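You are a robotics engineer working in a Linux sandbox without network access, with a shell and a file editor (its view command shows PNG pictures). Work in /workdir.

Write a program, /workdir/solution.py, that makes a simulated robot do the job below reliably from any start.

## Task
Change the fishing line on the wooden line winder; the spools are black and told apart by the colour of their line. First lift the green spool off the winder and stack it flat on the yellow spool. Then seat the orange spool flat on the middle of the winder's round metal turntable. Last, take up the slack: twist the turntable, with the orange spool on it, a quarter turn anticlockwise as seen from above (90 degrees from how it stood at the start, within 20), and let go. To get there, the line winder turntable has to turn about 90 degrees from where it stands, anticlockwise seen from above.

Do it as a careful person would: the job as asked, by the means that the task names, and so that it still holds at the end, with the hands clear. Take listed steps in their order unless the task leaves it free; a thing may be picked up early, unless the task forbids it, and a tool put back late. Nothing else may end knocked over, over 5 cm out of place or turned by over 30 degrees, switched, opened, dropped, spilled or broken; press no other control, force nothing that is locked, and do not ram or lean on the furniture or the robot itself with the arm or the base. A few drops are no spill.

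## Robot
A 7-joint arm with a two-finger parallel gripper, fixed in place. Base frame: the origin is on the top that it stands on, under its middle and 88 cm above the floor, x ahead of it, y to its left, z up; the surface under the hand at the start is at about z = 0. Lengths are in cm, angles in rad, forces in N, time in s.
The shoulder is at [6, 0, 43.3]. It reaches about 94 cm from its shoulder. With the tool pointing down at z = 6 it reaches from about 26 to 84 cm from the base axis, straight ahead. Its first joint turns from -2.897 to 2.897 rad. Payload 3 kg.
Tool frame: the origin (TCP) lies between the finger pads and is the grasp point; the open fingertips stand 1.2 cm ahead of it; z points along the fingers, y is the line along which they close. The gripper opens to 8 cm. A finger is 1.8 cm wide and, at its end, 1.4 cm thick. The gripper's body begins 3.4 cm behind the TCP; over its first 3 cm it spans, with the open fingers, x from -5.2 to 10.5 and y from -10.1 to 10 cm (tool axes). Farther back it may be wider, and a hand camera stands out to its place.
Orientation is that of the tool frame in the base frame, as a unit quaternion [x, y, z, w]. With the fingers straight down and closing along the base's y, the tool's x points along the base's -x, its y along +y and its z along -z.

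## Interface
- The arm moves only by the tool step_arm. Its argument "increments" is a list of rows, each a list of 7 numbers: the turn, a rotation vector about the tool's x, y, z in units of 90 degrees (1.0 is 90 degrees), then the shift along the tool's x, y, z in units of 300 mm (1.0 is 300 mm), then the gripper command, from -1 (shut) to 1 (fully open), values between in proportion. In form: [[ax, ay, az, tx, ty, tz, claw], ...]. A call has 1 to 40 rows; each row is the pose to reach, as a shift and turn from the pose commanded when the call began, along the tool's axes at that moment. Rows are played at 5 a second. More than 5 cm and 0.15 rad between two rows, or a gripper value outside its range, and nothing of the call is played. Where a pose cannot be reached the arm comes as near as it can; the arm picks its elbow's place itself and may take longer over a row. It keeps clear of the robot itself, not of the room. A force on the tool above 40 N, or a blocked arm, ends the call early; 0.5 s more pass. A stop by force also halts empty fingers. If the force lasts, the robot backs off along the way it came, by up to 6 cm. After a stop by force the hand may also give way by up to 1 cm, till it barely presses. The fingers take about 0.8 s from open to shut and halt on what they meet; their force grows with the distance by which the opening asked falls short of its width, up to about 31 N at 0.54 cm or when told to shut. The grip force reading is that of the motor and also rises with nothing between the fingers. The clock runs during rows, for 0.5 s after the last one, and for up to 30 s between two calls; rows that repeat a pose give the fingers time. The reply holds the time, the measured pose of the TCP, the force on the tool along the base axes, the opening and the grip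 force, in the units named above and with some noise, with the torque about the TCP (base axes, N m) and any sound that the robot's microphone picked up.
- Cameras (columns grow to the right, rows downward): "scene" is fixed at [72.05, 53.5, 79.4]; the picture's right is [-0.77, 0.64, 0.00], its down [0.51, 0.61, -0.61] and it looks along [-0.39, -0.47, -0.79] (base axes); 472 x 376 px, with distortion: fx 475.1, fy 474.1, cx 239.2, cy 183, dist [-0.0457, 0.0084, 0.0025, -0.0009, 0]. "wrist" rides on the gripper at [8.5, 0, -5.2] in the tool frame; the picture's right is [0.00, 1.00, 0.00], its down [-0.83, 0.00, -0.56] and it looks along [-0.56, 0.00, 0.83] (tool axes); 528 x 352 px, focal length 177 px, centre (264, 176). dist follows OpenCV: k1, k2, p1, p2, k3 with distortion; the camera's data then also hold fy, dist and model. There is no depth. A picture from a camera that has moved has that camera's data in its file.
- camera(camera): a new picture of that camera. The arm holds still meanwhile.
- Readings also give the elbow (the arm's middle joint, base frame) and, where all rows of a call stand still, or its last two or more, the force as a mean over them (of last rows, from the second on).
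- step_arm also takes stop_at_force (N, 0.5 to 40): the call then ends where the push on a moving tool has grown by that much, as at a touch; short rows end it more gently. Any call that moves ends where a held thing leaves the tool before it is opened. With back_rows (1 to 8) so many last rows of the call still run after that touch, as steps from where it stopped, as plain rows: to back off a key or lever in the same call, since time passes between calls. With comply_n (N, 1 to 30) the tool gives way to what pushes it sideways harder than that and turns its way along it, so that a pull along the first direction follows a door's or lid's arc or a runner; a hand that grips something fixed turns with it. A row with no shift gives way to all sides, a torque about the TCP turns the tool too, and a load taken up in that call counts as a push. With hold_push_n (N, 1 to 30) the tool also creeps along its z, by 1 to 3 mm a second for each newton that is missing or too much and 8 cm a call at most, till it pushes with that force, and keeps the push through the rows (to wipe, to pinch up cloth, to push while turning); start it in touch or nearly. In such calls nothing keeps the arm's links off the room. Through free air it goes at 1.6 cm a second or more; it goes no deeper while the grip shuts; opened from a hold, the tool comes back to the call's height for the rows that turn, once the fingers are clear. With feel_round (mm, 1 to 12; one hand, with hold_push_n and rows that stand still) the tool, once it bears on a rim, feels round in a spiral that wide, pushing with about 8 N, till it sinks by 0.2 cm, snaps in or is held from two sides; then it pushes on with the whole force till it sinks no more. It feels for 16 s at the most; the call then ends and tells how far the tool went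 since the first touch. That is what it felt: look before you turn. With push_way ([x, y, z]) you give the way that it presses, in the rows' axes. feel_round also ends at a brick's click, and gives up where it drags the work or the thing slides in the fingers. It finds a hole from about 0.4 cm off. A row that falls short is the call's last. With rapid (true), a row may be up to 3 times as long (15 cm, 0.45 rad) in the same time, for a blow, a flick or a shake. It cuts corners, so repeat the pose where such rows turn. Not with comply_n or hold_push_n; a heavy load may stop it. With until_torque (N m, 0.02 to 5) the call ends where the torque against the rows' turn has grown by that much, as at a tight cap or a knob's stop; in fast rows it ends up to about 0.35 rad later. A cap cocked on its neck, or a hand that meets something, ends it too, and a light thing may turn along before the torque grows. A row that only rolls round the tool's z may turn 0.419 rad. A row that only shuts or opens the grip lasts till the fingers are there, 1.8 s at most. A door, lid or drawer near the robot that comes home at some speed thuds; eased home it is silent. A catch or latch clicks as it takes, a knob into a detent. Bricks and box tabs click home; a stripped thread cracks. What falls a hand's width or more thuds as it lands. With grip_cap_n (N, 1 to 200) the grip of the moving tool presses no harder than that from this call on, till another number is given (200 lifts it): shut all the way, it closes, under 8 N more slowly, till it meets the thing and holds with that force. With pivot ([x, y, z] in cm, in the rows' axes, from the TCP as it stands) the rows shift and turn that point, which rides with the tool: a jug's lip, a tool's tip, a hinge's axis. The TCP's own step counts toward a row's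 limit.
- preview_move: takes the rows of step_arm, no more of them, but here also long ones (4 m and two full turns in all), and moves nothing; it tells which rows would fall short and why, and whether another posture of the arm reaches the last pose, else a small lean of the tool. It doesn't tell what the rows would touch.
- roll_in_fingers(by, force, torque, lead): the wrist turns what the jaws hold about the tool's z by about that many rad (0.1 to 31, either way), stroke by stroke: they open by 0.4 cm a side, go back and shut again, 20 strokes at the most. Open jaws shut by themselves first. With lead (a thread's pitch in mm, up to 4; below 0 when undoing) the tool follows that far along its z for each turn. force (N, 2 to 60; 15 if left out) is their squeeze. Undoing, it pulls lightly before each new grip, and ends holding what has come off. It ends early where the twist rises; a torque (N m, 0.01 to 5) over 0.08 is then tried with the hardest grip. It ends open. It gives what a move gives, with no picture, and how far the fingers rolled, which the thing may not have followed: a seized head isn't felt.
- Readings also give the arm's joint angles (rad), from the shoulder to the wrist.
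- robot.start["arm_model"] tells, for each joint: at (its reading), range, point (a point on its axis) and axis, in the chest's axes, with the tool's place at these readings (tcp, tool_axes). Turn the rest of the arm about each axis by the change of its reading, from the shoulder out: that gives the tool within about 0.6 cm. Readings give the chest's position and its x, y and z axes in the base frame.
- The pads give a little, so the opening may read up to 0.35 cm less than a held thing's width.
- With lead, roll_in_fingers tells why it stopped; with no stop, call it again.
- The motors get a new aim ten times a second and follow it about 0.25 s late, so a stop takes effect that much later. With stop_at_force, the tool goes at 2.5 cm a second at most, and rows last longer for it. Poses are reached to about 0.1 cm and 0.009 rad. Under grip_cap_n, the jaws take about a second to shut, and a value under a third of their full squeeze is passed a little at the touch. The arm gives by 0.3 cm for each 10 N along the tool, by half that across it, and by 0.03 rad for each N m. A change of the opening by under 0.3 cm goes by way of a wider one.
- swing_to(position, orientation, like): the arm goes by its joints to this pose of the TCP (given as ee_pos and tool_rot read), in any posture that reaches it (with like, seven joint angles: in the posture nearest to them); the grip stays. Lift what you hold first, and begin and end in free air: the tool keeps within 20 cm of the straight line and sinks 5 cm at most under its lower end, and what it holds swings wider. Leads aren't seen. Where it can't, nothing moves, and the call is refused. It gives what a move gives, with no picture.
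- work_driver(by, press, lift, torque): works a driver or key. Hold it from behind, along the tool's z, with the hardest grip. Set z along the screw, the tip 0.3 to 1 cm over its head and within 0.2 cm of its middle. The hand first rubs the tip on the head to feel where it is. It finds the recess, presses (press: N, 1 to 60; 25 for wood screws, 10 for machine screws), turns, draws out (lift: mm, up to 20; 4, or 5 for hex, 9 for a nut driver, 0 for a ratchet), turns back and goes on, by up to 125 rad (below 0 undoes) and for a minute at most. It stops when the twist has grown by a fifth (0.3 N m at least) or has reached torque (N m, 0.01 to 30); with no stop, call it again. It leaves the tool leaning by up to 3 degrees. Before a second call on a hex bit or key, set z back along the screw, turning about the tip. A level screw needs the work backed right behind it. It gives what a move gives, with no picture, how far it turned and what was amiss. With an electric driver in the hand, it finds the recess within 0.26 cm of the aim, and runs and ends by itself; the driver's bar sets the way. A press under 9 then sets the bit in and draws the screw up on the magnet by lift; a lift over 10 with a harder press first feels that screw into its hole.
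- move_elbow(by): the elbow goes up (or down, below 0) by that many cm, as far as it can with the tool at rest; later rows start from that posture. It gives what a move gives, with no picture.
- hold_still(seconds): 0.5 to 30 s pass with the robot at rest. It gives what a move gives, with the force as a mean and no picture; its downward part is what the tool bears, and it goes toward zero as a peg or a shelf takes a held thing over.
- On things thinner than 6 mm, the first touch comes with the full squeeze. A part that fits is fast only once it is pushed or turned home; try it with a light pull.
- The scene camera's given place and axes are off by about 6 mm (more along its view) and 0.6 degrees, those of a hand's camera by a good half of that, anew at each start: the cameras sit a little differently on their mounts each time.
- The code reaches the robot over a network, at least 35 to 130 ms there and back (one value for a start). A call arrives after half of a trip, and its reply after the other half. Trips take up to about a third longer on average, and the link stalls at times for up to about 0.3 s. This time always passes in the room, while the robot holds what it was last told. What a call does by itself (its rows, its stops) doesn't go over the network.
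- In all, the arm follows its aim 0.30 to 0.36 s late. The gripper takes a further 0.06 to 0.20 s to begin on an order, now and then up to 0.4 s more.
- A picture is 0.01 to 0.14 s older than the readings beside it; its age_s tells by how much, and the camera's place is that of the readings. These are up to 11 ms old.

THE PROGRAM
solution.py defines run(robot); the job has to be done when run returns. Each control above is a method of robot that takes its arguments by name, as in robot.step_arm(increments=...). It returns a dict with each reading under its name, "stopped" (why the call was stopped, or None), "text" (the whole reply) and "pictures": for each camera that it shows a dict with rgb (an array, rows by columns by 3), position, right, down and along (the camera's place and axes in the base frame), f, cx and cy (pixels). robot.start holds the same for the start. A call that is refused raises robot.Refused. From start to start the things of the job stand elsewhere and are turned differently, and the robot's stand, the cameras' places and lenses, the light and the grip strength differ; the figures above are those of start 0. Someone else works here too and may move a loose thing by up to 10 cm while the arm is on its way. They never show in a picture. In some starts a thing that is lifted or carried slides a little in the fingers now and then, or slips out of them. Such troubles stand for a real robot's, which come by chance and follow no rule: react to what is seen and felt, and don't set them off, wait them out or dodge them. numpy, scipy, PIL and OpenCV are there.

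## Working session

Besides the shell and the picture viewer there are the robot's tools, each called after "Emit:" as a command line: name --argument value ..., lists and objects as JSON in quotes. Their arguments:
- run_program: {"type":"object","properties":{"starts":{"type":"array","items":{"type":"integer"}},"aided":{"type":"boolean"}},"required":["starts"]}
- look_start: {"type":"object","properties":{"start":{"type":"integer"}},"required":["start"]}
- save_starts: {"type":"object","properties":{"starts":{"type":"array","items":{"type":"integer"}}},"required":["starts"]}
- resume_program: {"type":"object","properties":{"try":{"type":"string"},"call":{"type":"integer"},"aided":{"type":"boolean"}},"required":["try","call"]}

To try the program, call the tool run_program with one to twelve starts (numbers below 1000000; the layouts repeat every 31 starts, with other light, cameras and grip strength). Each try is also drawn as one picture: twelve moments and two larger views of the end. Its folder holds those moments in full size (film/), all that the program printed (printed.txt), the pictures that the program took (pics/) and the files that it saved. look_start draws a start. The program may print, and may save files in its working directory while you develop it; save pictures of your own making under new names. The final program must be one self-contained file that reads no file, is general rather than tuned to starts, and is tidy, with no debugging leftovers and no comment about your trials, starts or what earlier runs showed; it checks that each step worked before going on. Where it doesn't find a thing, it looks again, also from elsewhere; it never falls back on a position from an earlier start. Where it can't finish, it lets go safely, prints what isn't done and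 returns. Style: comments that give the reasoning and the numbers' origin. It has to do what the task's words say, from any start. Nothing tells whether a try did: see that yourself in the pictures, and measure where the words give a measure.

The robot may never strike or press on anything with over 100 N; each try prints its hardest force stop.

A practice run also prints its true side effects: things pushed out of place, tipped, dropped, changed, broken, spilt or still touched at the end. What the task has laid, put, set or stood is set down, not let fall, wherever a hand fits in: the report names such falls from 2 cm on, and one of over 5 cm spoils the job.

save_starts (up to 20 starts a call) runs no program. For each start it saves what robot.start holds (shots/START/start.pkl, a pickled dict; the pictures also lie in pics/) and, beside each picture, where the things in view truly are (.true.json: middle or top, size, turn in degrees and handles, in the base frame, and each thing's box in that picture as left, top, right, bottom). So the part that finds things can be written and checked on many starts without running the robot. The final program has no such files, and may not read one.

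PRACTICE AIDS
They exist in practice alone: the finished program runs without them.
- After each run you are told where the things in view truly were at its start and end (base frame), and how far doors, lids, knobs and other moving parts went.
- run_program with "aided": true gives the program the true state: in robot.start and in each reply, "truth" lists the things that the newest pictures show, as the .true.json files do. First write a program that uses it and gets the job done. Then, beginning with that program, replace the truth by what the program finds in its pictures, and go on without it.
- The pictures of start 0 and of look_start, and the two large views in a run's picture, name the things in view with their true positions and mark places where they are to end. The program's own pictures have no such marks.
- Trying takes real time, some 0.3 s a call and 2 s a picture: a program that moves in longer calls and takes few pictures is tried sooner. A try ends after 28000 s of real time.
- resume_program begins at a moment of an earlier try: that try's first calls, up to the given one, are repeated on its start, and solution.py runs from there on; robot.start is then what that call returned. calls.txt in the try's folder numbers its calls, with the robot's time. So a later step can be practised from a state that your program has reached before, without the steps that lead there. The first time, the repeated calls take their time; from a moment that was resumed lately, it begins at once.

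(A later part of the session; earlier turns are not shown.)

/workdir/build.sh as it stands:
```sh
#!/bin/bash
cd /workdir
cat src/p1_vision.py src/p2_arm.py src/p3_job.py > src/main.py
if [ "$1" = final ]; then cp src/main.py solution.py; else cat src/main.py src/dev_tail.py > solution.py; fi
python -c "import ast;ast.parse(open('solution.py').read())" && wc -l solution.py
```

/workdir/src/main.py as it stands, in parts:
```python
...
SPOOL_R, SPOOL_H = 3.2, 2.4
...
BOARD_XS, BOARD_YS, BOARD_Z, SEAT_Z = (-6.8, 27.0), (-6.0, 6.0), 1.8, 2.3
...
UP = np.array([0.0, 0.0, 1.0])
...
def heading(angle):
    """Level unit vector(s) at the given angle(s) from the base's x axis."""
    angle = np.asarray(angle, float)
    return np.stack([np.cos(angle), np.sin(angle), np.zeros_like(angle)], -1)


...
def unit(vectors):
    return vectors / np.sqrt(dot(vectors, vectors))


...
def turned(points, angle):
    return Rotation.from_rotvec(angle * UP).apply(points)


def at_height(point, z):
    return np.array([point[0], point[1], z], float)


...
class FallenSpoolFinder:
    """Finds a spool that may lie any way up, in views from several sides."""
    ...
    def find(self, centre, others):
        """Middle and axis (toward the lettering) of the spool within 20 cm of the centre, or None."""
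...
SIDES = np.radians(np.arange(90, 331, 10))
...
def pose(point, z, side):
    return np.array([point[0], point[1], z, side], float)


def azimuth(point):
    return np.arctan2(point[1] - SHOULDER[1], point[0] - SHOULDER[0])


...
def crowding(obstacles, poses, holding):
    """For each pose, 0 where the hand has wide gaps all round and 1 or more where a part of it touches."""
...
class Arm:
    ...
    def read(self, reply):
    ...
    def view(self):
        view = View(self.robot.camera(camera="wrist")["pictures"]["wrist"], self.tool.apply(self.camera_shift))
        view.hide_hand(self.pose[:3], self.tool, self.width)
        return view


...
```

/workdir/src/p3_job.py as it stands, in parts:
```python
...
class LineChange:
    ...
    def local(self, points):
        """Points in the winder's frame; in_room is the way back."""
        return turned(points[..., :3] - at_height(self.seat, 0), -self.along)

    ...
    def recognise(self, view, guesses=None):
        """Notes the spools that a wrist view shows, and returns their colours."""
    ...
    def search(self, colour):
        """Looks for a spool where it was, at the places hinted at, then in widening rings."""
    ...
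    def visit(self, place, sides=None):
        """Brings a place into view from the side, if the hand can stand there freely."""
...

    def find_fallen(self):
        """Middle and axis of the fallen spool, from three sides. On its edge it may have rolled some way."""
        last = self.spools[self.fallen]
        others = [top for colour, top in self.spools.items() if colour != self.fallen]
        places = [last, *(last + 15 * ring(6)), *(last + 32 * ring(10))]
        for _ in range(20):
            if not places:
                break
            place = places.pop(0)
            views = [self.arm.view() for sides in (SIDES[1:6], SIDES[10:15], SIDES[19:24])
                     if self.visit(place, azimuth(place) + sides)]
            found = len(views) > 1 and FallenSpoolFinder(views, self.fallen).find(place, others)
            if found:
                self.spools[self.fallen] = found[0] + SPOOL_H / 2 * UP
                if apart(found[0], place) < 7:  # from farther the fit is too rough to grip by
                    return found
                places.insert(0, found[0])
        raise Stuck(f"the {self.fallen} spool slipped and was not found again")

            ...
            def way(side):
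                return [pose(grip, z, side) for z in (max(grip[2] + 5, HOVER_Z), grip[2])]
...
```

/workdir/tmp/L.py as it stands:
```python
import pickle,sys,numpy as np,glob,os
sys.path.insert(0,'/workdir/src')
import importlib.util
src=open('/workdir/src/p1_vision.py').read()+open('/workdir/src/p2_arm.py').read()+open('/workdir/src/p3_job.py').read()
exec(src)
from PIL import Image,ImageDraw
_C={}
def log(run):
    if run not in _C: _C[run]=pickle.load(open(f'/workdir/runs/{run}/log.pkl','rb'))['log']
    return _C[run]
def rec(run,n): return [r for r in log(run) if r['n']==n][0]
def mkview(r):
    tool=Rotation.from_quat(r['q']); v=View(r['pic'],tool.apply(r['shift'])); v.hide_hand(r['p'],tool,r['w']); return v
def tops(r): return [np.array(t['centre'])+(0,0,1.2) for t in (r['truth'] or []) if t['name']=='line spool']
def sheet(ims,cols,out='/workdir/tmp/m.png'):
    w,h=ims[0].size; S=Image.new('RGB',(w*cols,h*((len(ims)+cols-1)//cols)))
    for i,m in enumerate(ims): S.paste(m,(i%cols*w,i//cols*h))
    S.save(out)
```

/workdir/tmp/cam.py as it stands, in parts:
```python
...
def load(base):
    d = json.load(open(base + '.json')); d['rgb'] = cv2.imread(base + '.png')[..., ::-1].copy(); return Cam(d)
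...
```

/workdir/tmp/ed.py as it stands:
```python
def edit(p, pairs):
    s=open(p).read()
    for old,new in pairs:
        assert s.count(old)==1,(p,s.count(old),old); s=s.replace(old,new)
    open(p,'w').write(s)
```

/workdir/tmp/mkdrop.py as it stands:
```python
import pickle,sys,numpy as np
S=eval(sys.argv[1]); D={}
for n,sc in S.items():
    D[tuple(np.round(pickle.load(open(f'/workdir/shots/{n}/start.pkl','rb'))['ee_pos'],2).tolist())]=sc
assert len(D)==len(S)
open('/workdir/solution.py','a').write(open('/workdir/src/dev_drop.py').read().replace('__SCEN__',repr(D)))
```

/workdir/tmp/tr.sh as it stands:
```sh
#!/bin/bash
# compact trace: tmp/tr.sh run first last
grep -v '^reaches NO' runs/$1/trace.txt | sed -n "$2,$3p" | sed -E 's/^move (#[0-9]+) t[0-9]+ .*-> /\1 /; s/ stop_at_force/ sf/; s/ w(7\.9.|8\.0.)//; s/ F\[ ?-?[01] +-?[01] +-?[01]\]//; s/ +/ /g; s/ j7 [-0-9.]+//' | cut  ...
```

```bash
cd /workdir && sed -n 74,102p runs/024_start36/trace.txt | cut -c1-220; cat > tmp/free2.py <<'EOF'
exec(open('/workdir/tmp/L.py').read())
import re
for run in sorted(glob.glob('/workdir/runs/02[12]_*'))[::3]:
    d=pickle.load(open(run+'/log.pkl','rb'))
    t=open(run+'/trace.txt').read()
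    m=re.search(r'along (-?\d+)',t); along=np.radians(float(m.group(1)))
    seat=d['log'][-1]['seat']
    for loc in ((0,0,0),(4,-4,0),(0,7,0),(12,-9,0)):
        out=[]
        for sh in (0,5,7):
            loc=np.array(loc,float)
            p=loc+sh*unit(np.array((-14,-14,0))-loc)
            p=at_height(seat,0)+turned(p,along)
            s=''
            for side in azimuth(p)+SIDES:
                c=crowding(d['fixed'],np.array([pose(p+5*heading(side),15,side)]),None).max()
                s+='.' if c<0.3 else 'x'
            out.append(s)
        print(os.path.basename(run),loc[:2],*out)
EOF
python tmp/free2.py
```

```text
move #121 t152 (48.0 24.5 15.0 315) (44.9 29.0 15.0 316) (44.9 29.0 8.0 316) -> (45.0 28.9 8.1 316) w7.98 F[ 0 -1  0] L6 W-34 j5 0.6 j7 -2.2 
move #122 t155 (44.9 29.0 4.7 316) (44.9 29.0 2.3 316) -> (44.8 29.0 2.2 316) w7.98 F[0 1 0] L5 W-33 j5 0.6 j7 -2.2 stop_at_force
set_grip -1 w0.02
set_grip 1 w8.00
move #125 t161 (44.8 29.0 8.0 316) -> (44.9 28.9 8.1 316) w8.00 F[0 0 0] L6 W-34 j5 0.6 j7 -2.2 step
retrieve [] raised Blocked('the fingers did not close on the spool')
move #128 t166 (39.9 29.3 15.0 176) -> (39.9 29.3 14.9 176) w8.00 F[0 0 0] L14 W-44 j5 1.0 j7 0.1 
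move #132 t168 (41.5 25.3 15.0 226) -> (41.5 25.4 15.0 226) w8.00 F[1 0 1] L11 W-39 j5 0.8 j7 -0.8 
move #136 t172 (48.5 25.5 15.0 316) -> (48.6 25.5 15.1 316) w8.00 F[-1  0  1] L7 W-33 j5 0.5 j7 -2.2 
move #140 t178 (42.3 37.8 15.0 182) -> (42.3 37.7 15.0 182) w8.00 F[0 0 0] L15 W-47 j5 0.9 j7 0.1 
move #144 t181 (44.3 34.1 15.0 232) -> (44.3 34.2 15.0 232) w8.00 F[0 0 0] L11 W-42 j5 0.8 j7 -0.7 
move #148 t185 (51.3 35.0 15.0 322) -> (51.3 35.0 15.0 322) w8.00 F[0 0 0] L7 W-35 j5 0.4 j7 -2.1 
find_fallen #149 [47.22 37.91  1.17] tilt 0 dir -173 truth [([47.2, 37.8, 1.2], 0)]
move #152 t188 (51.3 35.0 15.0 322) (47.2 37.9 15.0 322) (47.2 37.9 8.0 322) -> (47.2 38.0 7.8 322) w8.00 F[ 0  0 -1] L7 W-37 j5 0.5 j7 -2.1 
move #153 t191 (47.2 37.9 4.6 322) (47.2 37.9 2.3 322) -> (47.2 37.9 2.5 322) w8.00 F[0 1 0] L6 W-37 j5 0.5 j7 -2.1 stop_at_force
set_grip -1 w6.23
move #155 t195 (47.2 37.9 6.6 322) -> (47.1 37.9 6.5 322) w6.23 F[0 0 1] L7 W-37 j5 0.5 j7 -2.1 step
retrieve None
move #158 t198 (32.5 24.0 6.6 322) -> (32.5 24.1 6.6 322) w6.23 F[ 1  1 -1] L2 W-32 j5 0.7 j7 -2.4 
look #159 green[32.47 24.17  6.59] e[-0.13  0.07  0.09]
move #162 t201 (36.7 29.6 6.6 322) -> (36.7 29.5 6.5 322) w6.23 F[ 0  0 -1] L5 W-36 j5 0.7 j7 -2.3 
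look #163 yellow[32.29 23.81  2.4 ] e[-0.11 -0.09  0.  ] green[36.64 29.56  6.62] e[-0.06  0.06  0.12]
search yellow
move #166 t203 (32.3 23.8 6.6 352) -> (32.4 23.9 6.8 351) w6.23 F[ 0  0 -1] L1 W-31 j5 0.5 j7 -2.7 
look #167 yellow[32.42 23.97  2.4 ] e[0.02 0.07 0.  ] green[32.33 23.89  6.81] e[-0.17 -0.01  0.11]
move #168 t205 (32.5 23.9 6.6 352) -> (32.5 23.9 6.5 352) w6.23 F[ 0  0 -1] L1 W-32 j5 0.5 j7 -2.7 
move #169 t207 (32.5 23.9 3.7 352) -> (32.4 23.9 4.9 352) w6.23 F[1 0 1] L0 W-31 j5 0.5 j7 -2.7 TOUCH stop_at_force
look #170 yellow[32.36 23.99  2.4 ] e[-0.04  0.09  0.  ] green[32.42 23.97  4.96] e[-0.08  0.07  0.16]
set_grip 1 w7.98
021_start10 [0. 0.] .....xxxxxxxxxxxxxxxxxxxx ...........xxxx.......... .........................
021_start10 [ 4. -4.] ..xxxxxxxxxxxxxxxxxxxxxxx .......xxxxxxxxxxxxx..... ............xxxx.........
021_start10 [0. 7.] x.....xxxxxxxxxxxxxxxxxxx .........xxxxxxxxxxxxxxxx ..........xxxxxxxxxxxxxxx
021_start10 [12. -9.] xxxxxxxxxxxxxxxxxxxxxxxxx ..xxxxxxxxxxxxxxxxxxxxxxx ..xxxxxxxxxxxxxxxxxxxxxxx
021_start2 [0. 0.] .....xxxxxxxxxxxxxxxxxxxx ..........xxxxx.......... .........................
021_start2 [ 4. -4.] ..xxxxxxxxxxxxxxxxxxxxxxx .......xxxxxxxxxxxxx..... ...........xxxxx.........
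021_start2 [0. 7.] x....xxxxxxxxxxxxxxxxxxxx .........xxxxxxxxxxxxxxxx ..........xxxxxxxxxxxxxxx
021_start2 [12. -9.] xxxxxxxxxxxxxxxxxxxxxxxxx .xxxxxxxxxxxxxxxxxxxxxxxx ..xxxxxxxxxxxxxxxxxxxxxxx
021_start5 [0. 0.] .....xxxxxxxxxxxxxxxxxxxx ..........xxxxxx......... ...........x.x...........
021_start5 [ 4. -4.] ..xxxxxxxxxxxxxxxxxxxxxxx ......xxxxxxxxxxxxxx..... ...........xxxxxx........
021_start5 [0. 7.] x....xxxxxxxxxxxxxxxxxxxx .........xxxxxxxxxxxxxxxx ..........xxxxxxxxxxxxxxx
021_start5 [12. -9.] xxxxxxxxxxxxxxxxxxxxxxxxx .xxxxxxxxxxxxxxxxxxxxxxxx ..xxxxxxxxxxxxxxxxxxxxxxx
022_start15 [0. 0.] .....xxxxxxxxxxxxxxxxxxxx ..........xxxxxx....xxxx. .........................
022_start15 [ 4. -4.] ..xxxxxxxxxxxxxxxxxxxxxxx .......xxxxxxxxxxxxx..... ...........xxxxxx........
022_start15 [0. 7.] xx....x.xxxxxxxxxxxxxxxxx .........xxxxxxxxxxxxxxxx ..........xxxxxxxxxxxxxxx
022_start15 [12. -9.] xxxxxxxxxxxxxxxxxxxxxxxxx .xxxxxxxxxxxxxxxxxxxxxxxx ..xxxxxxxxxxxxxxxxxxxxxxx
022_start19 [0. 0.] .....xxxxxxxxxxxxxxxxxxxx ...........xxxxx......... .........................
022_start19 [ 4. -4.] ...xxxxxxxxxxxxxxxxxxxxxx .......xxxxxxxxxxxxxx.... ............xxxxx........
022_start19 [0. 7.] xx....xxxxxxxxxxxxxxxxxxx .........xxxxxxxxxxxxxxxx ..........xxxxxxxxxxxxxxx
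022_start19 [12. -9.] xxxxxxxxxxxxxxxxxxxxxxxxx ..xxxxxxxxxxxxxxxxxxxxxxx ..xxxxxxxxxxxxxxxxxxxxxxx
022_start27 [0. 0.] .....xxxxxxxxxxxxxxxxxxxx ..........xxxxx....xx.x.. .........................
022_start27 [ 4. -4.] ..xxxxxxxxxxxxxxxxxxxxxxx .......xxxxxxxxxxxxx..... ...........xxxxx.........
022_start27 [0. 7.] x.....x.xxxxxxxxxxxxxxxxx .........xxxxxxxxxxxxxxxx ..........xxxxxxxxxxxxxxx
022_start27 [12. -9.] xxxxxxxxxxxxxxxxxxxxxxxxx .xxxxxxxxxxxxxxxxxxxxxxxx ...xxxxxxxxxxxxxxxxxxxxxx
022_start4 [0. 0.] .....xxxxxxxxxxxxxxxxxxxx ..........xxxxxx......... ...........x.x...........
022_start4 [ 4. -4.] ..xxxxxxxxxxxxxxxxxxxxxxx .......xxxxxxxxxxxxx..... ...........xxxxxx........
022_start4 [0. 7.] x....xxxxxxxxxxxxxxxxxxxx .........xxxxxxxxxxxxxxxx .........xxxxxxxxxxxxxxxx
022_start4 [12. -9.] xxxxxxxxxxxxxxxxxxxxxxxxx .xxxxxxxxxxxxxxxxxxxxxxxx ..xxxxxxxxxxxxxxxxxxxxxxx
```

```bash
cd /workdir && cat > tmp/e1.py <<'EOF'
exec(open('/workdir/tmp/ed.py').read())
edit('/workdir/src/p3_job.py',[
('''    def find_fallen(self):
        """Middle and axis of the fallen spool, from three sides. On its edge it may have rolled some way."""
''','''    def views_of(self, place):
        """Views of a place from up to three sides, as far apart as there is room for."""
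        if self.local(place)[1] > BOARD_YS[0] - 6:  # stand a little off, away from the reel and the wall
            place = place + 7 * heading(self.along - np.radians(135))
        views, used = [], []
        for spread in (1.4, 1.4, 1.4, 0.6, 0.6):
            sides = [side for side in azimuth(place) + SIDES[2:-2] if all(abs(side - old) > spread for old in used)]
            if len(views) < 3 and self.visit(place, sides):
                views.append(self.arm.view())
                used.append(self.arm.pose[3])
        return views

    def find_fallen(self):
        """Middle and axis of the fallen spool. On its edge it may have rolled some way."""
'''),
('''            views = [self.arm.view() for sides in (SIDES[1:6], SIDES[10:15], SIDES[19:24])
                     if self.visit(place, azimuth(place) + sides)]
            found = len(views) > 1 and FallenSpoolFinder(views, self.fallen).find(place, others)
''','''            views = self.views_of(place)
            found = len(views) > 1 and FallenSpoolFinder(views, self.fallen).find(place, others)
            if not found and any(self.fallen in self.recognise(view) for view in views):  # it lies flat
                found = self.spools[self.fallen] - SPOOL_H / 2 * UP, UP
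'''),
])
EOF
python tmp/e1.py && ./build.sh && python tmp/mkdrop.py "{31:[('green','seat',(0,-3.0)),('orange','seat',(0,0))],37:[('green','seat',(0,0)),('orange','seat',(-2.0,-1.0))],45:[('green','seat',(-4.5,0)),('orange','seat',(0,-7.0))],48:[('green','yellow',(0,-3.0)),('green','yellow',(0,0)),('orange','seat',(2,-5))],52:[('green','seat',(0,-6.4)),('orange','seat',(-7.2,0))],55:[('green','yellow',(3.5,0)),('orange','seat',(0,-6.8))],34:[('green','seat',(0,-6.7)),('green','seat',(0,-6.5)),('green','seat',(0,-6.9))],38:[('green','yellow',(-3.5,0)),('green','yellow',(-3.9,0)),('green','yellow',(-3.3,0))]}" && awk 'length>120' src/p*.py
```

```text
1312 solution.py
```

Emit:
run_program --starts '[31,37,45,48,52,55,34,38]' --aided true

```text
start 31: the program ran to its end; ended at 253 s after 220 calls; force stops 0; side effects: none; picture: runs/025_start31/film.png
truly, at the start (base frame, cm): line spool middle [60.8, 9.9, 3.5], turned 135.0 degrees; line spool middle [27.8, 23.5, 1.2], turned 84.0 degrees; line spool middle [48.4, 30.5, 1.2], turned -154.0 degrees; line winder's spool seat top [60.8, 9.9, 2.3], turned -135.0 degrees; line winder turntable middle [60.8, 9.9, 2.1], turned to -0.0 degrees (shut 0.0, open 360.0); line winder crank middle [43.9, -0.1, 14.0], turned to -0.0 degrees (shut 0.0, open 360.0); empty can middle [76.8, 29.3, 5.8], turned -75.0 degrees; snorkel middle [61.5, -2.7, 60.8], turned -135.0 degrees; empty can middle [86.0, 20.1, 5.8], turned -175.0 degrees; empty can middle [83.9, 36.3, 5.8], turned -125.0 degrees
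truly, at the end (base frame, cm): line spool middle [27.7, 23.4, 3.6], turned 123.0 degrees; line spool middle [27.8, 23.5, 1.2], turned 84.0 degrees; line spool middle [60.6, 10.0, 3.5], turned -42.0 degrees; line winder's spool seat top [60.8, 9.9, 2.3], turned -46.0 degrees; line winder turntable middle [60.8, 9.9, 2.1], turned to 88.6 degrees (shut 0.0, open 360.0); line winder crank middle [43.9, -0.1, 14.0], turned to -0.0 degrees (shut 0.0, open 360.0)
truly, parts that move: line winder turntable turns from 0 (shut) to 360 (open) degrees: -0 at the start, -0.4 to 88.6 on the way, 88.6 at the end; line winder crank turns from 0 (shut) to 360 (open) degrees: -0 at the start, -0 to -0 on the way, -0 at the end
DROP ('green', 'seat', (0, -3.0)) [5, 0, 0]
DROP ('orange', 'seat', (0, 0)) [0, 0, 0]
Done; the turntable has turned 88 degrees.
calls 220 previews 64 pics 49 sim 253 real 621 slips 0 searches 1

start 37: the program ran to its end; ended at 247 s after 204 calls; force stops 0; side effects: none; picture: runs/025_start37/film.png
truly, at the start (base frame, cm): line spool middle [36.0, 50.0, 3.5], turned 180.0 degrees; line spool middle [15.7, 39.1, 1.2], turned 82.0 degrees; line spool middle [23.9, 55.0, 1.2], turned 180.0 degrees; line winder's spool seat top [36.0, 50.0, 2.3], turned -90.0 degrees; line winder turntable middle [36.0, 50.0, 2.1], turned to -0.0 degrees (shut 0.0, open 360.0); line winder crank middle [31.1, 31.0, 14.0], turned to -0.0 degrees (shut 0.0, open 360.0); fishing lure middle [34.1, 3.3, 23.9], turned -90.0 degrees; empty can middle [32.9, 75.0, 5.8], turned -30.0 degrees; lure drawer middle [35.7, -7.0, 23.4], slid to 0.0 (shut 0.0, open 17.0); fishing lure middle [33.8, -7.7, 23.9], turned -91.0 degrees
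truly, at the end (base frame, cm): line spool middle [15.6, 39.2, 3.6], turned 126.0 degrees; line spool middle [15.7, 39.1, 1.2], turned 82.0 degrees; line spool middle [36.1, 49.9, 3.5], turned -136.0 degrees; line winder's spool seat top [36.0, 50.0, 2.3], turned 0.0 degrees; line winder turntable middle [36.0, 50.0, 2.1], turned to 89.8 degrees (shut 0.0, open 360.0); line winder crank middle [31.1, 31.0, 14.0], turned to -0.0 degrees (shut 0.0, open 360.0); empty can middle [32.9, 75.0, 5.8], turned -30.0 degrees
truly, parts that move: line winder turntable turns from 0 (shut) to 360 (open) degrees: -0 at the start, -0.3 to 89.8 on the way, 89.8 at the end; line winder crank turns from 0 (shut) to 360 (open) degrees: -0 at the start, -0 to -0 on the way, -0 at the end; lure drawer slides from 0 (shut) to 170 (open) mm: 0 at the start, 0 to 0 on the way, 0 at the end
DROP ('green', 'seat', (0, 0)) [0, 0, 0]
DROP ('orange', 'seat', (-2.0, -1.0)) [0, 0, 7]
Done; the turntable has turned 90 degrees.
calls 204 previews 58 pics 45 sim 247 real 585 slips 0 searches 0

start 45: the program ran to its end; ended at 326 s after 288 calls; force stops 0; side effects: none; picture: runs/025_start45/film.png
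truly, at the start (base frame, cm): line spool middle [50.0, -36.0, 3.5], turned 90.0 degrees; line spool middle [25.2, -5.0, 1.2], turned 74.0 degrees; line spool middle [51.8, -16.7, 1.2], turned 129.0 degrees; line winder's spool seat top [50.0, -36.0, 2.3], turned 180.0 degrees; line winder turntable middle [50.0, -36.0, 2.1], turned to -0.0 degrees (shut 0.0, open 360.0); empty can middle [75.0, -18.4, 5.8], turned -120.0 degrees; empty can middle [75.0, -31.4, 5.8], turned 140.0 degrees; empty can middle [85.0, -18.4, 5.8], turned -170.0 degrees
truly, at the end (base frame, cm): line spool middle [25.0, -4.9, 3.6], turned -18.0 degrees; line spool middle [25.2, -5.0, 1.2], turned 74.0 degrees; line spool middle [50.0, -35.9, 3.5], turned 125.0 degrees; line winder's spool seat top [50.0, -36.0, 2.3], turned -91.0 degrees; line winder turntable middle [50.0, -36.0, 2.1], turned to 89.0 degrees (shut 0.0, open 360.0); line winder crank middle [31.0, -31.1, 14.0], turned to -0.0 degrees (shut 0.0, open 360.0); empty can middle [75.0, -18.4, 5.8], turned -120.0 degrees
truly, parts that move: line winder turntable turns from 0 (shut) to 360 (open) degrees: -0 at the start, -0 to 90.9 on the way, 89 at the end; line winder crank turns from 0 (shut) to 360 (open) degrees: -0 at the start, -0 to -0 on the way, -0 at the end; sinker drawer slides from 0 (shut) to 170 (open) mm: 0 at the start, 0 to 0 on the way, 0 at the end; spool drawer slides from 0 (shut) to 170 (open) mm: 0 at the start, 0 to 0 on the way, 0 at the end
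DROP ('green', 'seat', (-4.5, 0)) [26, 0, 0]
DROP ('orange', 'seat', (0, -7.0)) [0, 0, 0]
Done; the turntable has turned 90 degrees.
calls 288 previews 106 pics 54 sim 326 real 738 slips 1 searches 1

start 48: the program ran to its end; ended at 200 s after 709 calls; force stops 0; side effects: none; picture: runs/025_start48/film.png
truly, at the start (base frame, cm): line spool middle [31.0, 50.0, 3.5], turned 180.0 degrees; line spool middle [-0.8, 31.3, 1.2], turned -82.0 degrees; line spool middle [1.3, 52.0, 1.2], turned -67.0 degrees; line winder's spool seat top [31.0, 50.0, 2.3], turned -90.0 degrees; line winder turntable middle [31.0, 50.0, 2.1], turned to -0.0 degrees (shut 0.0, open 360.0); line winder crank middle [26.1, 31.0, 14.0], turned to -0.0 degrees (shut 0.0, open 360.0); lure drawer middle [30.7, -7.0, 23.4], slid to 0.0 (shut 0.0, open 17.0); spool drawer middle [30.7, -7.0, 14.2], slid to 0.0 (shut 0.0, open 17.0); sinker drawer middle [30.7, -7.0, 5.0], slid to 0.0 (shut 0.0, open 17.0)
truly, at the end (base frame, cm): line spool middle [10.5, 38.2, 1.2], turned -73.0 degrees; line spool middle [-0.8, 31.3, 1.2], turned -82.0 degrees; line spool middle [1.3, 52.0, 1.2], turned -67.0 degrees; line winder's spool seat top [31.0, 50.0, 2.3], turned -90.0 degrees; line winder turntable middle [31.0, 50.0, 2.1], turned to 0.1 degrees (shut 0.0, open 360.0); line winder crank middle [26.1, 31.0, 14.0], turned to -0.0 degrees (shut 0.0, open 360.0); empty can middle [26.4, 75.0, 5.8], turned -30.0 degrees
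truly, parts that move: line winder turntable turns from 0 (shut) to 360 (open) degrees: -0 at the start, -0 to 0.1 on the way, 0.1 at the end; line winder crank turns from 0 (shut) to 360 (open) degrees: -0 at the start, -0 to -0 on the way, -0 at the end; lure drawer slides from 0 (shut) to 170 (open) mm: 0 at the start, 0 to 0 on the way, 0 at the end; spool drawer slides from 0 (shut) to 170 (open) mm: 0 at the start, 0 to 0 on the way, 0 at the end; sinker drawer slides from 0 (shut) to 170 (open) mm: 0 at the start, 0 to 0 on the way, 0 at the end
DROP ('green', 'yellow', (0, -3.0)) [25, 0, 0]
#86 the forearm leant on something, up to 39 N
Trying again: stopped in row 14: the arm was blocked (forearm on something outside); the commanded pose is now the measured one.
#91 the forearm leant on something, up to 42 N
Trying again: stopped in row 4: the arm was blocked (forearm on something outside); the commanded pose is now the measured one.
#97 the forearm leant on something, up to 47 N
Trying again: stopped in row 6: the arm was blocked (forearm on something outside); the commanded pose is now the measured one.
Trying again: there is no clear way.
Trying again: there is no clear way.
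Trying again: there is no clear way.
Trying again: there is no clear way.
Trying again: there is no clear way.
Trying again: there is no clear way.
Trying again: there is no clear way.
Trying again: there is no clear way.
Trying again: there is no clear way.
Trying again: there is no clear way.
Trying again: there is no clear way.
Trying again: there is no clear way.
Trying again: there is no clear way.
Trying again: there is no clear way.
Trying again: there is no clear way.
Trying again: there is no clear way.
Trying again: there is no clear way.
Trying again: there is no clear way.
Trying again: there is no clear way.
Stopped: it did not work in 25 tries. Not done: stack the green spool on the yellow one; seat the orange spool on the turntable; turn the turntable a quarter turn; check that the stack still stands.
calls 709 previews 629 pics 22 sim 200 real 1326 slips 0 searches 0

start 52: the program ran to its end; ended at 440 s after 352 calls; force stops 0; side effects: none; picture: runs/025_start52/film.png
truly, at the start (base frame, cm): line spool middle [64.3, 13.4, 3.5], turned 135.0 degrees; line spool middle [40.5, 18.7, 1.2], turned -34.0 degrees; line spool middle [60.0, 24.8, 1.2], turned 135.0 degrees; line winder's spool seat top [64.3, 13.4, 2.3], turned -135.0 degrees; line winder turntable middle [64.3, 13.4, 2.1], turned to -0.0 degrees (shut 0.0, open 360.0); line winder crank middle [47.4, 3.5, 14.0], turned to -0.0 degrees (shut 0.0, open 360.0); lure drawer middle [23.8, -26.7, 23.4], slid to 0.0 (shut 0.0, open 17.0); spool drawer middle [23.8, -26.7, 14.2], slid to 0.0 (shut 0.0, open 17.0); sinker drawer middle [23.8, -26.7, 5.0], slid to 0.0 (shut 0.0, open 17.0)
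truly, at the end (base frame, cm): line spool middle [40.6, 18.7, 3.6], turned -128.0 degrees; line spool middle [40.5, 18.7, 1.2], turned -34.0 degrees; line spool middle [64.2, 13.5, 3.5], turned -164.0 degrees; line winder's spool seat top [64.3, 13.4, 2.3], turned -46.0 degrees; line winder turntable middle [64.3, 13.4, 2.1], turned to 89.3 degrees (shut 0.0, open 360.0); line winder crank middle [47.4, 3.5, 14.0], turned to -0.0 degrees (shut 0.0, open 360.0)
truly, parts that move: line winder turntable turns from 0 (shut) to 360 (open) degrees: -0 at the start, -1.3 to 90.5 on the way, 89.3 at the end; line winder crank turns from 0 (shut) to 360 (open) degrees: -0 at the start, -0 to -0 on the way, -0 at the end; lure drawer slides from 0 (shut) to 170 (open) mm: 0 at the start, 0 to 0 on the way, 0 at the end; spool drawer slides from 0 (shut) to 170 (open) mm: 0 at the start, 0 to 0 on the way, 0 at the end; sinker drawer slides from 0 (shut) to 170 (open) mm: 0 at the start, 0 to 0 on the way, 0 at the end
DROP ('green', 'seat', (0, -6.4)) [90, 0, 0]
DROP ('orange', 'seat', (-7.2, 0)) [0, 0, 0]
Done; the turntable has turned 90 degrees.
calls 352 previews 124 pics 60 sim 440 real 907 slips 3 searches 0

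start 55: the program ran to its end; ended at 290 s after 1102 calls; force stops 0; side effects: line spool tipped; picture: runs/025_start55/film.png
truly, at the start (base frame, cm): line spool middle [53.7, 9.9, 3.5], turned 135.0 degrees; line spool middle [23.8, 25.1, 1.2], turned 40.0 degrees; line spool middle [48.5, 22.2, 1.2], turned 135.0 degrees; line winder's spool seat top [53.7, 9.9, 2.3], turned -135.0 degrees; line winder turntable middle [53.7, 9.9, 2.1], turned to -0.0 degrees (shut 0.0, open 360.0); line winder crank middle [36.8, -0.1, 14.0], turned to -0.0 degrees (shut 0.0, open 360.0); empty can middle [69.0, 30.0, 5.8], turned -75.0 degrees; empty can middle [78.2, 20.8, 5.8], turned -175.0 degrees
truly, at the end (base frame, cm): line spool middle [8.3, 18.7, 3.2], turned 11.0 degrees; line spool middle [23.8, 25.1, 1.2], turned 40.0 degrees; line spool middle [48.5, 22.2, 1.2], turned 135.0 degrees; line winder's spool seat top [53.7, 9.9, 2.3], turned -135.0 degrees; line winder turntable middle [53.7, 9.9, 2.1], turned to 0.1 degrees (shut 0.0, open 360.0); line winder crank middle [36.8, -0.1, 14.0], turned to -0.0 degrees (shut 0.0, open 360.0); empty can middle [69.0, 30.0, 5.8], turned -75.0 degrees; empty can middle [78.2, 20.8, 5.8], turned -175.0 degrees; empty can middle [85.3, 27.9, 5.8], turned 135.0 degrees
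truly, parts that move: line winder turntable turns from 0 (shut) to 360 (open) degrees: -0 at the start, -0.1 to 0.1 on the way, 0.1 at the end; line winder crank turns from 0 (shut) to 360 (open) degrees: -0 at the start, -0 to -0 on the way, -0 at the end
DROP ('green', 'yellow', (3.5, 0)) [90, 0, 0]
Stopped: the green spool slipped and was not found again. Not done: stack the green spool on the yellow one; seat the orange spool on the turntable; turn the turntable a quarter turn; check that the stack still stands.
The hand could not be taken clear.
calls 1102 previews 995 pics 40 sim 290 real 980 slips 1 searches 0

start 34: the program ran to its end; ended at 193 s after 1273 calls; force stops 0; side effects: none; picture: runs/025_start34/film.png
truly, at the start (base frame, cm): line spool middle [57.3, 6.4, 3.5], turned 135.0 degrees; line spool middle [25.4, 25.7, 1.2], turned -138.0 degrees; line spool middle [44.5, 22.1, 1.2], turned 109.0 degrees; line winder's spool seat top [57.3, 6.4, 2.3], turned -135.0 degrees; line winder turntable middle [57.3, 6.4, 2.1], turned to -0.0 degrees (shut 0.0, open 360.0)
truly, at the end (base frame, cm): line spool middle [35.1, 21.5, 1.2], turned -96.0 degrees; line spool middle [25.4, 25.7, 1.2], turned -138.0 degrees; line spool middle [44.5, 22.1, 1.2], turned 109.0 degrees; line winder's spool seat top [57.3, 6.4, 2.3], turned -135.0 degrees; line winder turntable middle [57.3, 6.4, 2.1], turned to -0.2 degrees (shut 0.0, open 360.0); line winder crank middle [40.4, -3.6, 14.0], turned to -0.0 degrees (shut 0.0, open 360.0); empty can middle [67.5, 31.5, 5.8], turned -75.0 degrees; empty can middle [76.7, 22.3, 5.8], turned -175.0 degrees; empty can middle [74.5, 38.6, 5.8], turned -125.0 degrees
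truly, parts that move: line winder turntable turns from 0 (shut) to 360 (open) degrees: -0 at the start, -0.2 to -0 on the way, -0.2 at the end; line winder crank turns from 0 (shut) to 360 (open) degrees: -0 at the start, -0 to -0 on the way, -0 at the end; spool drawer slides from 0 (shut) to 170 (open) mm: 0 at the start, 0 to 0 on the way, 0 at the end; lure drawer slides from 0 (shut) to 170 (open) mm: 0 at the start, 0 to 0 on the way, 0 at the end
DROP ('green', 'seat', (0, -6.7)) [17, 0, 0]
Trying again: there is no clear way.
Trying again: there is no clear way.
Trying again: there is no clear way.
Trying again: there is no clear way.
Trying again: there is no clear way.
Trying again: there is no clear way.
Trying again: there is no clear way.
Trying again: there is no clear way.
Trying again: there is no clear way.
Trying again: there is no clear way.
Trying again: there is no clear way.
Trying again: there is no clear way.
Trying again: there is no clear way.
Trying again: there is no clear way.
Trying again: there is no clear way.
Trying again: there is no clear way.
Trying again: there is no clear way.
Trying again: there is no clear way.
Trying again: there is no clear way.
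Trying again: there is no clear way.
Trying again: there is no clear way.
Trying again: there is no clear way.
Stopped: it did not work in 25 tries. Not done: stack the green spool on the yellow one; seat the orange spool on the turntable; turn the turntable a quarter turn; check that the stack still stands.
The hand could not be taken clear.
calls 1273 previews 1190 pics 24 sim 193 real 873 slips 0 searches 1

start 38: the program ran to its end; ended at 390 s after 355 calls; force stops 0; side effects: none; picture: runs/025_start38/film.png
truly, at the start (base frame, cm): line spool middle [61.2, 8.7, 3.5], turned -127.0 degrees; line spool middle [27.8, 18.2, 1.2], turned 106.0 degrees; line spool middle [51.8, 34.9, 1.2], turned 99.0 degrees; line winder's spool seat top [60.8, 9.9, 2.3], turned -135.0 degrees; line winder turntable middle [60.8, 9.9, 2.1], turned to -0.0 degrees (shut 0.0, open 360.0); line winder crank middle [43.9, -0.1, 14.0], turned to -0.0 degrees (shut 0.0, open 360.0); fishing lure middle [28.6, -23.9, 23.9], turned -137.0 degrees; lure drawer middle [20.3, -30.2, 23.4], slid to 0.0 (shut 0.0, open 17.0)
truly, at the end (base frame, cm): line spool middle [27.9, 18.3, 3.6], turned 74.0 degrees; line spool middle [27.8, 18.2, 1.2], turned 106.0 degrees; line spool middle [60.8, 9.9, 3.5], turned -98.0 degrees; line winder's spool seat top [60.8, 9.9, 2.3], turned -44.0 degrees; line winder turntable middle [60.8, 9.9, 2.1], turned to 90.9 degrees (shut 0.0, open 360.0); line winder crank middle [43.9, -0.1, 14.0], turned to -0.0 degrees (shut 0.0, open 360.0); empty can middle [66.0, 40.1, 5.8], turned -75.0 degrees
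truly, parts that move: line winder turntable turns from 0 (shut) to 360 (open) degrees: -0 at the start, -0 to 90.9 on the way, 90.9 at the end; line winder crank turns from 0 (shut) to 360 (open) degrees: -0 at the start, -0 to -0 on the way, -0 at the end; lure drawer slides from 0 (shut) to 170 (open) mm: 0 at the start, 0 to 0 on the way, 0 at the end
DROP ('green', 'yellow', (-3.5, 0)) [27, 0, 0]
DROP ('green', 'yellow', (-3.9, 0)) [90, 0, 0]
DROP ('green', 'yellow', (-3.3, 0)) [24, 0, 0]
Done; the turntable has turned 91 degrees.
calls 355 previews 118 pics 66 sim 390 real 851 slips 1 searches 0
```

```bash
cd /workdir && n=$(grep -v '^reaches NO' runs/025_start48/trace.txt | grep -n DROP | head -1 | cut -d: -f1); tmp/tr.sh 025_start48 $((n-6)) $((n+40)) 220; grep 'reaches NO' runs/025_start48/trace.txt | sed -E 's/.*\(row [0-9]+: //' | cut -c1-40 | sort | uniq -c | sort -rn | head
```

```text
#53 (17.0 50.8 6.7 223) w6.17 L7 W-27 j5 0.6 
#55 (-0.6 31.7 6.7 432) w6.17 L0 W-30 j5 -0.8 
look #56 yellow[-0.72 31.33 2.4 ] e[0.08 0.03 0. ] green[-0.55 31.8 7.21] e[ 0.05 -0. 0.11]
#57 (-3.7 31.2 6.6 432) w6.17 L0 W-32 j5 -0.8 
set_grip 1
#59 (-3.8 31.1 8.9 432) L-1 W-30 j5 -0.8 
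DROP
set_grip -1 w0.00
stack_green [] raised Slipped()
set_grip 1
#63 (-3.8 31.1 8.9 432) L-1 W-30 j5 -0.8 step
#66 (-1.3 35.2 15.1 417) L-4 W-24 j5 -0.4 
#70 (0.7 28.6 14.7 327) L-0 W-27 j5 -0.1 
#74 (-6.6 27.1 15.0 237) L-7 W-23 j5 -1.0 
find_fallen #75 [-6.65 32.25 2.35] tilt 25 dir 174 truth [([-6.6, 32.3, 2.4], 25), ([-0.8, 31.3, 1.2], 0)]
#78 (-7.0 32.0 8.6 361) L-18 W-15 j5 -1.6 
#79 (-7.0 32.4 3.6 361) L-20 W-14 j5 -1.7 sf
set_grip -1 w6.21
#81 (-7.3 32.4 6.5 361) w6.21 L-19 W-14 j5 -1.6 step
workplace (10.9 37.9 6.6 232)
NOTE the forearm leant on something, up to 39 N
move [[[-2.2, 35.2, 6.5, 5.2], [10.9, 37.9, 6.6, 4.1]], 2.0] raised Blocked('stopped in row 14: the arm was blocked (forearm on something outside); the commanded pose is now the measured one')
retrieve [] raised Blocked('stopped in row 14: the arm was blocked (forearm on something outside); the commanded pose is now the measured one')
workplace (10.9 37.9 6.6 232)
NOTE the forearm leant on something, up to 42 N
move [[[10.9, 37.9, 6.6, 4.1]], 2.0] raised Blocked('stopped in row 4: the arm was blocked (forearm on something outside); the commanded pose is now the measured one')
retrieve [] raised Blocked('stopped in row 4: the arm was blocked (forearm on something outside); the commanded pose is now the measured one')
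workplace (10.9 37.9 6.6 232)
#96 (11.0 38.0 6.7 232) w6.21 L-13 W-9 j5 -1.4 sf
NOTE the forearm leant on something, up to 47 N
move [[[10.9, 37.9, 1.5, 4.1]], 0.2] raised Blocked('stopped in row 6: the arm was blocked (forearm on something outside); the commanded pose is now the measured one')
retrieve [] raised Blocked('stopped in row 6: the arm was blocked (forearm on something outside); the commanded pose is now the measured one')
workplace (10.9 37.9 6.6 232)
#102 (10.9 37.8 6.5 232) w6.21 L-12 W-11 j5 -1.4 sf
#103 (11.0 38.0 3.6 232) w6.21 L-12 W-10 j5 -1.5 TOUCH sf
set_grip 1
#105 (11.0 38.0 8.0 232) L-12 W-11 j5 -1.3 step
retrieve green
#108 (6.4 36.2 15.1 202) L-8 W-17 j5 -0.8 sf
find_fallen #109 [11. 38.04 1.2 ] tilt 0 dir 0 truth [([10.7, 38.2, 1.2], 0)]
#112 (11.1 38.0 8.2 172) L-3 W-19 j5 -0.6 
#113 (10.8 38.1 1.9 172) L-1 W-21 j5 -0.4 sf
set_grip -1 w6.20
#115 (10.8 38.1 6.7 172) w6.20 L-1 W-21 j5 -0.2 step
retrieve None
stack_green [] raised Blocked('there is no clear way')
stack_green [] raised Blocked('there is no clear way')
    304 the arm would meet the robot's body; sho
    266 joint 7 at its end (1 is at the shoulder
```

```bash
cd /workdir && n=$(grep -v '^reaches NO' runs/025_start34/trace.txt | grep -n DROP | head -1 | cut -d: -f1); tmp/tr.sh 025_start34 $((n-2)) $((n+26)) 220; grep 'reaches NO' runs/025_start34/trace.txt | head -40 | tail -12 | cut -c1-200; n=$(grep -v '^reaches NO' runs/025_start55/trace.txt | grep -n DROP | head -1 | cut -d: -f1); tmp/tr.sh 025_start55 $((n-2)) $((n+46)) 200
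```

```text
set_grip 1
#65 (52.3 11.4 9.0 267) L7 W-26 j5 0.6 
DROP
set_grip -1 w0.01
stack_green [] raised Slipped()
set_grip 1
#69 (52.3 11.4 9.0 267) F[ 1 0 -2] L7 W-26 j5 0.6 step
#72 (52.4 13.4 15.1 271) L7 W-28 j5 0.5 
#76 (47.9 16.9 14.9 271) L6 W-30 j5 0.5 
#78 (47.3 18.2 15.0 181) L11 W-35 j5 0.8 
#82 (48.4 21.5 15.0 141) L14 W-39 j5 0.9 
find_fallen #83 [50.72 12.93 2. ] tilt 18 dir 149 truth [([50.8, 13.0, 2.1], 17)]
#86 (50.2 13.1 8.1 136) L15 W-35 j5 1.2 
#87 (50.6 13.1 3.3 136) L16 W-34 j5 1.3 sf
set_grip -1 w6.22
#89 (50.6 13.0 6.5 136) w6.22 L15 W-34 j5 1.2 step
workplace (28.8 12.1 6.6 238)
#97 (28.9 12.3 6.7 237) w6.22 L11 W-36 j5 2.1 
#98 (28.8 12.2 3.2 237) w6.22 L14 W-39 j5 2.2 TOUCH sf
set_grip 1
#100 (28.7 12.1 8.1 237) L11 W-36 j5 2.1 step
retrieve green
#103 (24.3 9.7 15.0 208) L0 W-28 j5 2.3 
#107 (24.0 13.3 15.0 168) L-0 W-29 j5 2.5 
find_fallen #108 [28.37 11.84 1.34] tilt 1 dir 143 truth [([28.6, 11.9, 1.2], 0)]
#111 (28.2 12.1 7.8 147) L4 W-29 j5 2.4 
#112 (28.5 11.7 2.5 147) L8 W-32 j5 2.5 sf
set_grip -1 w6.12
#114 (28.5 11.5 6.5 147) w6.12 L6 W-30 j5 2.4 step
reaches NO (57.1 6.5 6.6 177) would fall short: row 2, 3 (row 2: joint 5, 6 at its end (1 is at the shoulder); short by 9.7 cm and 0.017 rad
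reaches NO (57.1 6.5 6.6 177) would fall short: row 2, 3 (row 2: joint 5, 6 at its end (1 is at the shoulder); short by 9.7 cm and 0.017 rad
reaches NO (57.1 6.5 6.6 177) would fall short: row 2, 3 (row 2: joint 5, 6 at its end (1 is at the shoulder); short by 9.7 cm and 0.017 rad
reaches NO (57.1 6.5 6.6 177) would fall short: row 2 (row 2: joint 5, 6 at its end (1 is at the shoulder); short by 2.4 cm and 0.017 rad; a
reaches NO (57.1 6.5 6.6 177) would fall short: row 3, 4 (row 3: joint 5, 6 at its end (1 is at the shoulder); short by 2.3 cm and 0.017 rad
reaches NO (57.1 6.5 6.6 176) would fall short: row 2 (row 2: joint 5, 6 at its end (1 is at the shoulder); short by 2.4 cm and 0.017 rad; a
reaches NO (57.1 6.5 6.6 176) would fall short: row 3, 4 (row 3: joint 5, 6 at its end (1 is at the shoulder); short by 2.3 cm and 0.017 rad
reaches NO (57.1 6.5 6.6 267) would fall short: row 2 (row 2: joint 6, 7 at its end (1 is at the shoulder); short by 5.1 cm and 0.297 rad; a
reaches NO (57.1 6.5 6.6 267) would fall short: row 3, 4 (row 3: joint 6, 7 at its end (1 is at the shoulder); short by 5.1 cm and 0.297 rad
reaches NO (57.1 6.5 6.6 187) would fall short: row 2 (row 2: joint 5, 6 at its end (1 is at the shoulder); short by 2.4 cm and 0.017 rad; a
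reaches NO (57.1 6.5 6.6 187) would fall short: row 3, 4 (row 3: joint 5, 6 at its end (1 is at the shoulder); short by 2.3 cm and 0.017 rad
reaches NO (57.1 6.5 6.6 167) would fall short: row 2 (row 2: joint 5, 6 at its end (1 is at the shoulder); short by 2.4 cm and 0.017 rad; a
set_grip 1
#85 (21.4 22.7 9.1 164) L7 W-37 j5 1.9 
DROP
set_grip -1 w0.00
stack_green [] raised Slipped()
set_grip 1
#89 (21.4 22.7 9.0 164) L7 W-37 j5 1.9 step
#92 (16.3 24.0 15.0 165) L4 W-34 j5 1.0 
#96 (20.3 17.9 15.0 256) L6 W-34 j5 1.4 
#100 (26.2 21.5 14.9 345) L7 W-33 j5 1.0 
#104 (41.3 21.6 15.2 346) L11 W-33 j5 0.9 
#108 (33.6 18.4 14.9 236) L14 W-38 j5 1.2 
#112 (32.2 25.4 15.1 146) L19 W-46 j5 1.3 
#116 (24.1 36.9 15.3 167) L18 W-48 j5 1.2 
#120 (27.6 30.7 14.8 257) L12 W-41 j5 1.0 
#124 (33.8 34.5 15.1 347) L10 W-38 j5 0.7 
#128 (18.8 34.7 15.0 347) L7 W-39 j5 0.7 
#132 (12.8 30.8 14.9 257) L9 W-40 j5 1.1 
#136 (9.9 32.6 15.1 217) L10 W-42 j5 1.1 
#149 (2.4 19.6 14.9 218) L4 W-38 j5 1.8 
#158 (9.7 19.0 15.0 309) L2 W-35 j5 1.9 
#164 (11.4 21.6 15.0 348) L-4 W-31 j5 1.7 
#1058 (0.2 40.3 14.8 344) L-7 W-42 j5 2.5 
#1062 (-5.8 36.6 15.0 253) L-4 W-45 j5 2.6 
#1066 (-8.7 38.8 15.0 213) L-4 W-47 j5 2.7 
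#1070 (44.5 15.1 14.9 125) L-4 W-13 j5 2.6 
find_fallen [] raised Stuck('the green spool slipped and was not found again')
retrieve [] raised Stuck('the green spool slipped and was not found again')
set_grip 1
```

```bash
cd /workdir && python - <<'EOF'
import pickle,numpy as np
s=pickle.load(open('shots/34/start.pkl','rb'))
for k,v in s['arm_model'].items(): print(k,np.round(v,2).tolist() if not isinstance(v,str) else v)
for n in (0,6,14,17,24,21):
    s=pickle.load(open(f'shots/{n}/start.pkl','rb')); print(n,s['ee_pos'],s['joint angles'])
EOF
head -3 runs/025_start34/calls.txt | cut -c1-200; sed -n 112,118p runs/025_start34/calls.txt | cut -c1-200;  grep 'reaches NO' runs/025_start48/trace.txt | head -12 | cut -c1-170; grep -n 'reaches NO' runs/025_start34/trace.txt | sed -n '1,8p;100,104p' | cut -c1-170
```

```text
at [1.11, 0.11, 0.02, 2.34, -0.0, 0.7, 1.13]
range [[-2.86, 2.86], [-1.73, 1.73], [-2.86, 2.86], [0.1, 3.04], [-2.86, 2.86], [-0.58, 3.12], [-3.65, 2.08]]
point [[6.0, 0.0, 0.0], [6.0, 0.0, 0.0], [7.52, 3.04, 31.42], [11.03, 10.45, 30.53], [24.27, 38.46, 6.4], [24.27, 38.46, 6.4], [28.02, 46.42, -4.3]]
axis [[0.0, 0.0, 1.0], [-0.89, 0.45, 0.0], [0.05, 0.1, 0.99], [-0.9, 0.43, 0.0], [0.27, 0.58, -0.77], [-0.9, 0.43, -0.0], [0.0, 0.0, -1.0]]
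1 1.1 s preview_move
2 4.4 s step_arm
3 9.9 s step_arm
112 128.5 s step_arm
113 130.1 s step_arm
114 132.0 s step_arm
115 132.0 s preview_move
116 132.2 s preview_move
117 134.2 s step_arm
118 134.5 s preview_move
reaches NO (-0.7 31.3 6.6 432) would fall short: row 5, 6 (row 5: joint 7 at its end (1 is at the shoulder); short by 0.9 cm and 1.239 rad; a
reaches NO (-0.7 31.3 6.6 432) would fall short: row 5, 6 (row 5: the arm would meet the robot's body; short by 1.0 cm and 1.309 rad; another
reaches NO (-0.7 31.3 6.6 432) would fall short: row 5, 6 (row 5: the arm would meet the robot's body; short by 1.3 cm and 1.414 rad; another
reaches NO (-0.7 31.3 6.6 432) would fall short: row 5 (row 5: the arm would meet the robot's body; short by 0.6 cm and 1.169 rad; another po
reaches NO (-0.7 31.3 6.6 432) would fall short: row 5, 6 (row 5: the arm would meet the robot's body; short by 1.6 cm and 1.449 rad; another
reaches NO (-0.7 31.3 6.6 432) would fall short: row 5, 6 (row 5: joint 7 at its end (1 is at the shoulder); short by 0.8 cm and 1.239 rad; a
reaches NO (-0.7 31.3 6.6 432) would fall short: row 5 (row 5: joint 7 at its end (1 is at the shoulder); short by 1.0 cm and 1.169 rad; anot
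reaches NO (-0.7 31.3 6.6 432) would fall short: row 4, 5, 6 (row 4: the arm would meet the robot's body; short by 1.2 cm and 1.658 rad; anot
reaches NO (-0.7 31.3 6.6 432) would fall short: row 5, 6 (row 5: the arm would meet the robot's body; short by 0.8 cm and 1.169 rad; another
reaches NO (-0.7 31.3 6.6 432) would fall short: row 4, 5, 6 (row 4: the arm would meet the robot's body; short by 1.2 cm and 1.571 rad; anot
reaches NO (-0.7 31.3 6.6 432) would fall short: row 5 (row 5: joint 7 at its end (1 is at the shoulder); short by 0.9 cm and 1.187 rad; anot
reaches NO (-0.7 31.3 6.6 432) would fall short: row 5, 6 (row 5: the arm would meet the robot's body; short by 1.0 cm and 1.344 rad; another
52:reaches NO (28.8 12.1 2.4 208) would fall short: row 2, 3 (row 2: joint 5 at its end (1 is at the shoulder); short by 2.9 cm and 0.157 rad; n
69:reaches NO (57.1 6.5 6.6 177) would fall short: row 2, 3 (row 2: joint 5, 6 at its end (1 is at the shoulder); short by 4.4 cm and 0.017 rad
70:reaches NO (57.1 6.5 6.6 177) would fall short: row 2, 3 (row 2: joint 5, 6 at its end (1 is at the shoulder); short by 4.4 cm and 0.017 rad
71:reaches NO (57.1 6.5 6.6 177) would fall short: row 2, 3 (row 2: joint 5, 6 at its end (1 is at the shoulder); short by 4.4 cm and 0.017 rad
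72:reaches NO (57.1 6.5 6.6 177) would fall short: row 3 (row 3: joint 5, 6 at its end (1 is at the shoulder); short by 3.4 cm and 0.017 rad; a
73:reaches NO (57.1 6.5 6.6 177) would fall short: row 3 (row 3: joint 5, 6 at its end (1 is at the shoulder); short by 3.4 cm and 0.017 rad; a
74:reaches NO (57.1 6.5 6.6 177) would fall short: row 3 (row 3: joint 5, 6 at its end (1 is at the shoulder); short by 3.4 cm and 0.017 rad; a
75:reaches NO (57.1 6.5 6.6 177) would fall short: row 3 (row 3: joint 5, 6 at its end (1 is at the shoulder); short by 3.4 cm and 0.017 rad; a
169:reaches NO (57.1 6.5 6.6 157) would fall short: row 2 (row 2: joint 5, 6 at its end (1 is at the shoulder); short by 2.4 cm and 0.035 rad; a
170:reaches NO (57.1 6.5 6.6 157) would fall short: row 3, 4 (row 3: joint 5, 6 at its end (1 is at the shoulder); short by 2.3 cm and 0.035 rad
171:reaches NO (57.1 6.5 6.6 127) would fall short: row 2 (row 2: joint 5, 6 at its end (1 is at the shoulder); short by 2.4 cm and 0.07 rad; an
172:reaches NO (57.1 6.5 6.6 127) would fall short: row 3, 4 (row 3: joint 5, 6 at its end (1 is at the shoulder); short by 2.3 cm and 0.07 rad;
173:reaches NO (57.1 6.5 6.6 317) would fall short: row 3 (row 3: joint 6, 7 at its end (1 is at the shoulder); short by 9.0 cm and 0.82 rad; anTraceback (most recent call last):
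  File "<stdin>", line 3, in <module>
    return _wrapfunc(a, 'round', decimals=decimals, out=out)
    return _wrapit(obj, method, *args, **kwds)
    result = getattr(arr, method)(*args, **kwds)
numpy._core._exceptions._UFuncOutputCastingError: Cannot cast ufunc 'multiply' output from dtype('float64') to dtype('bool') with casting rule 'same_kind'
```

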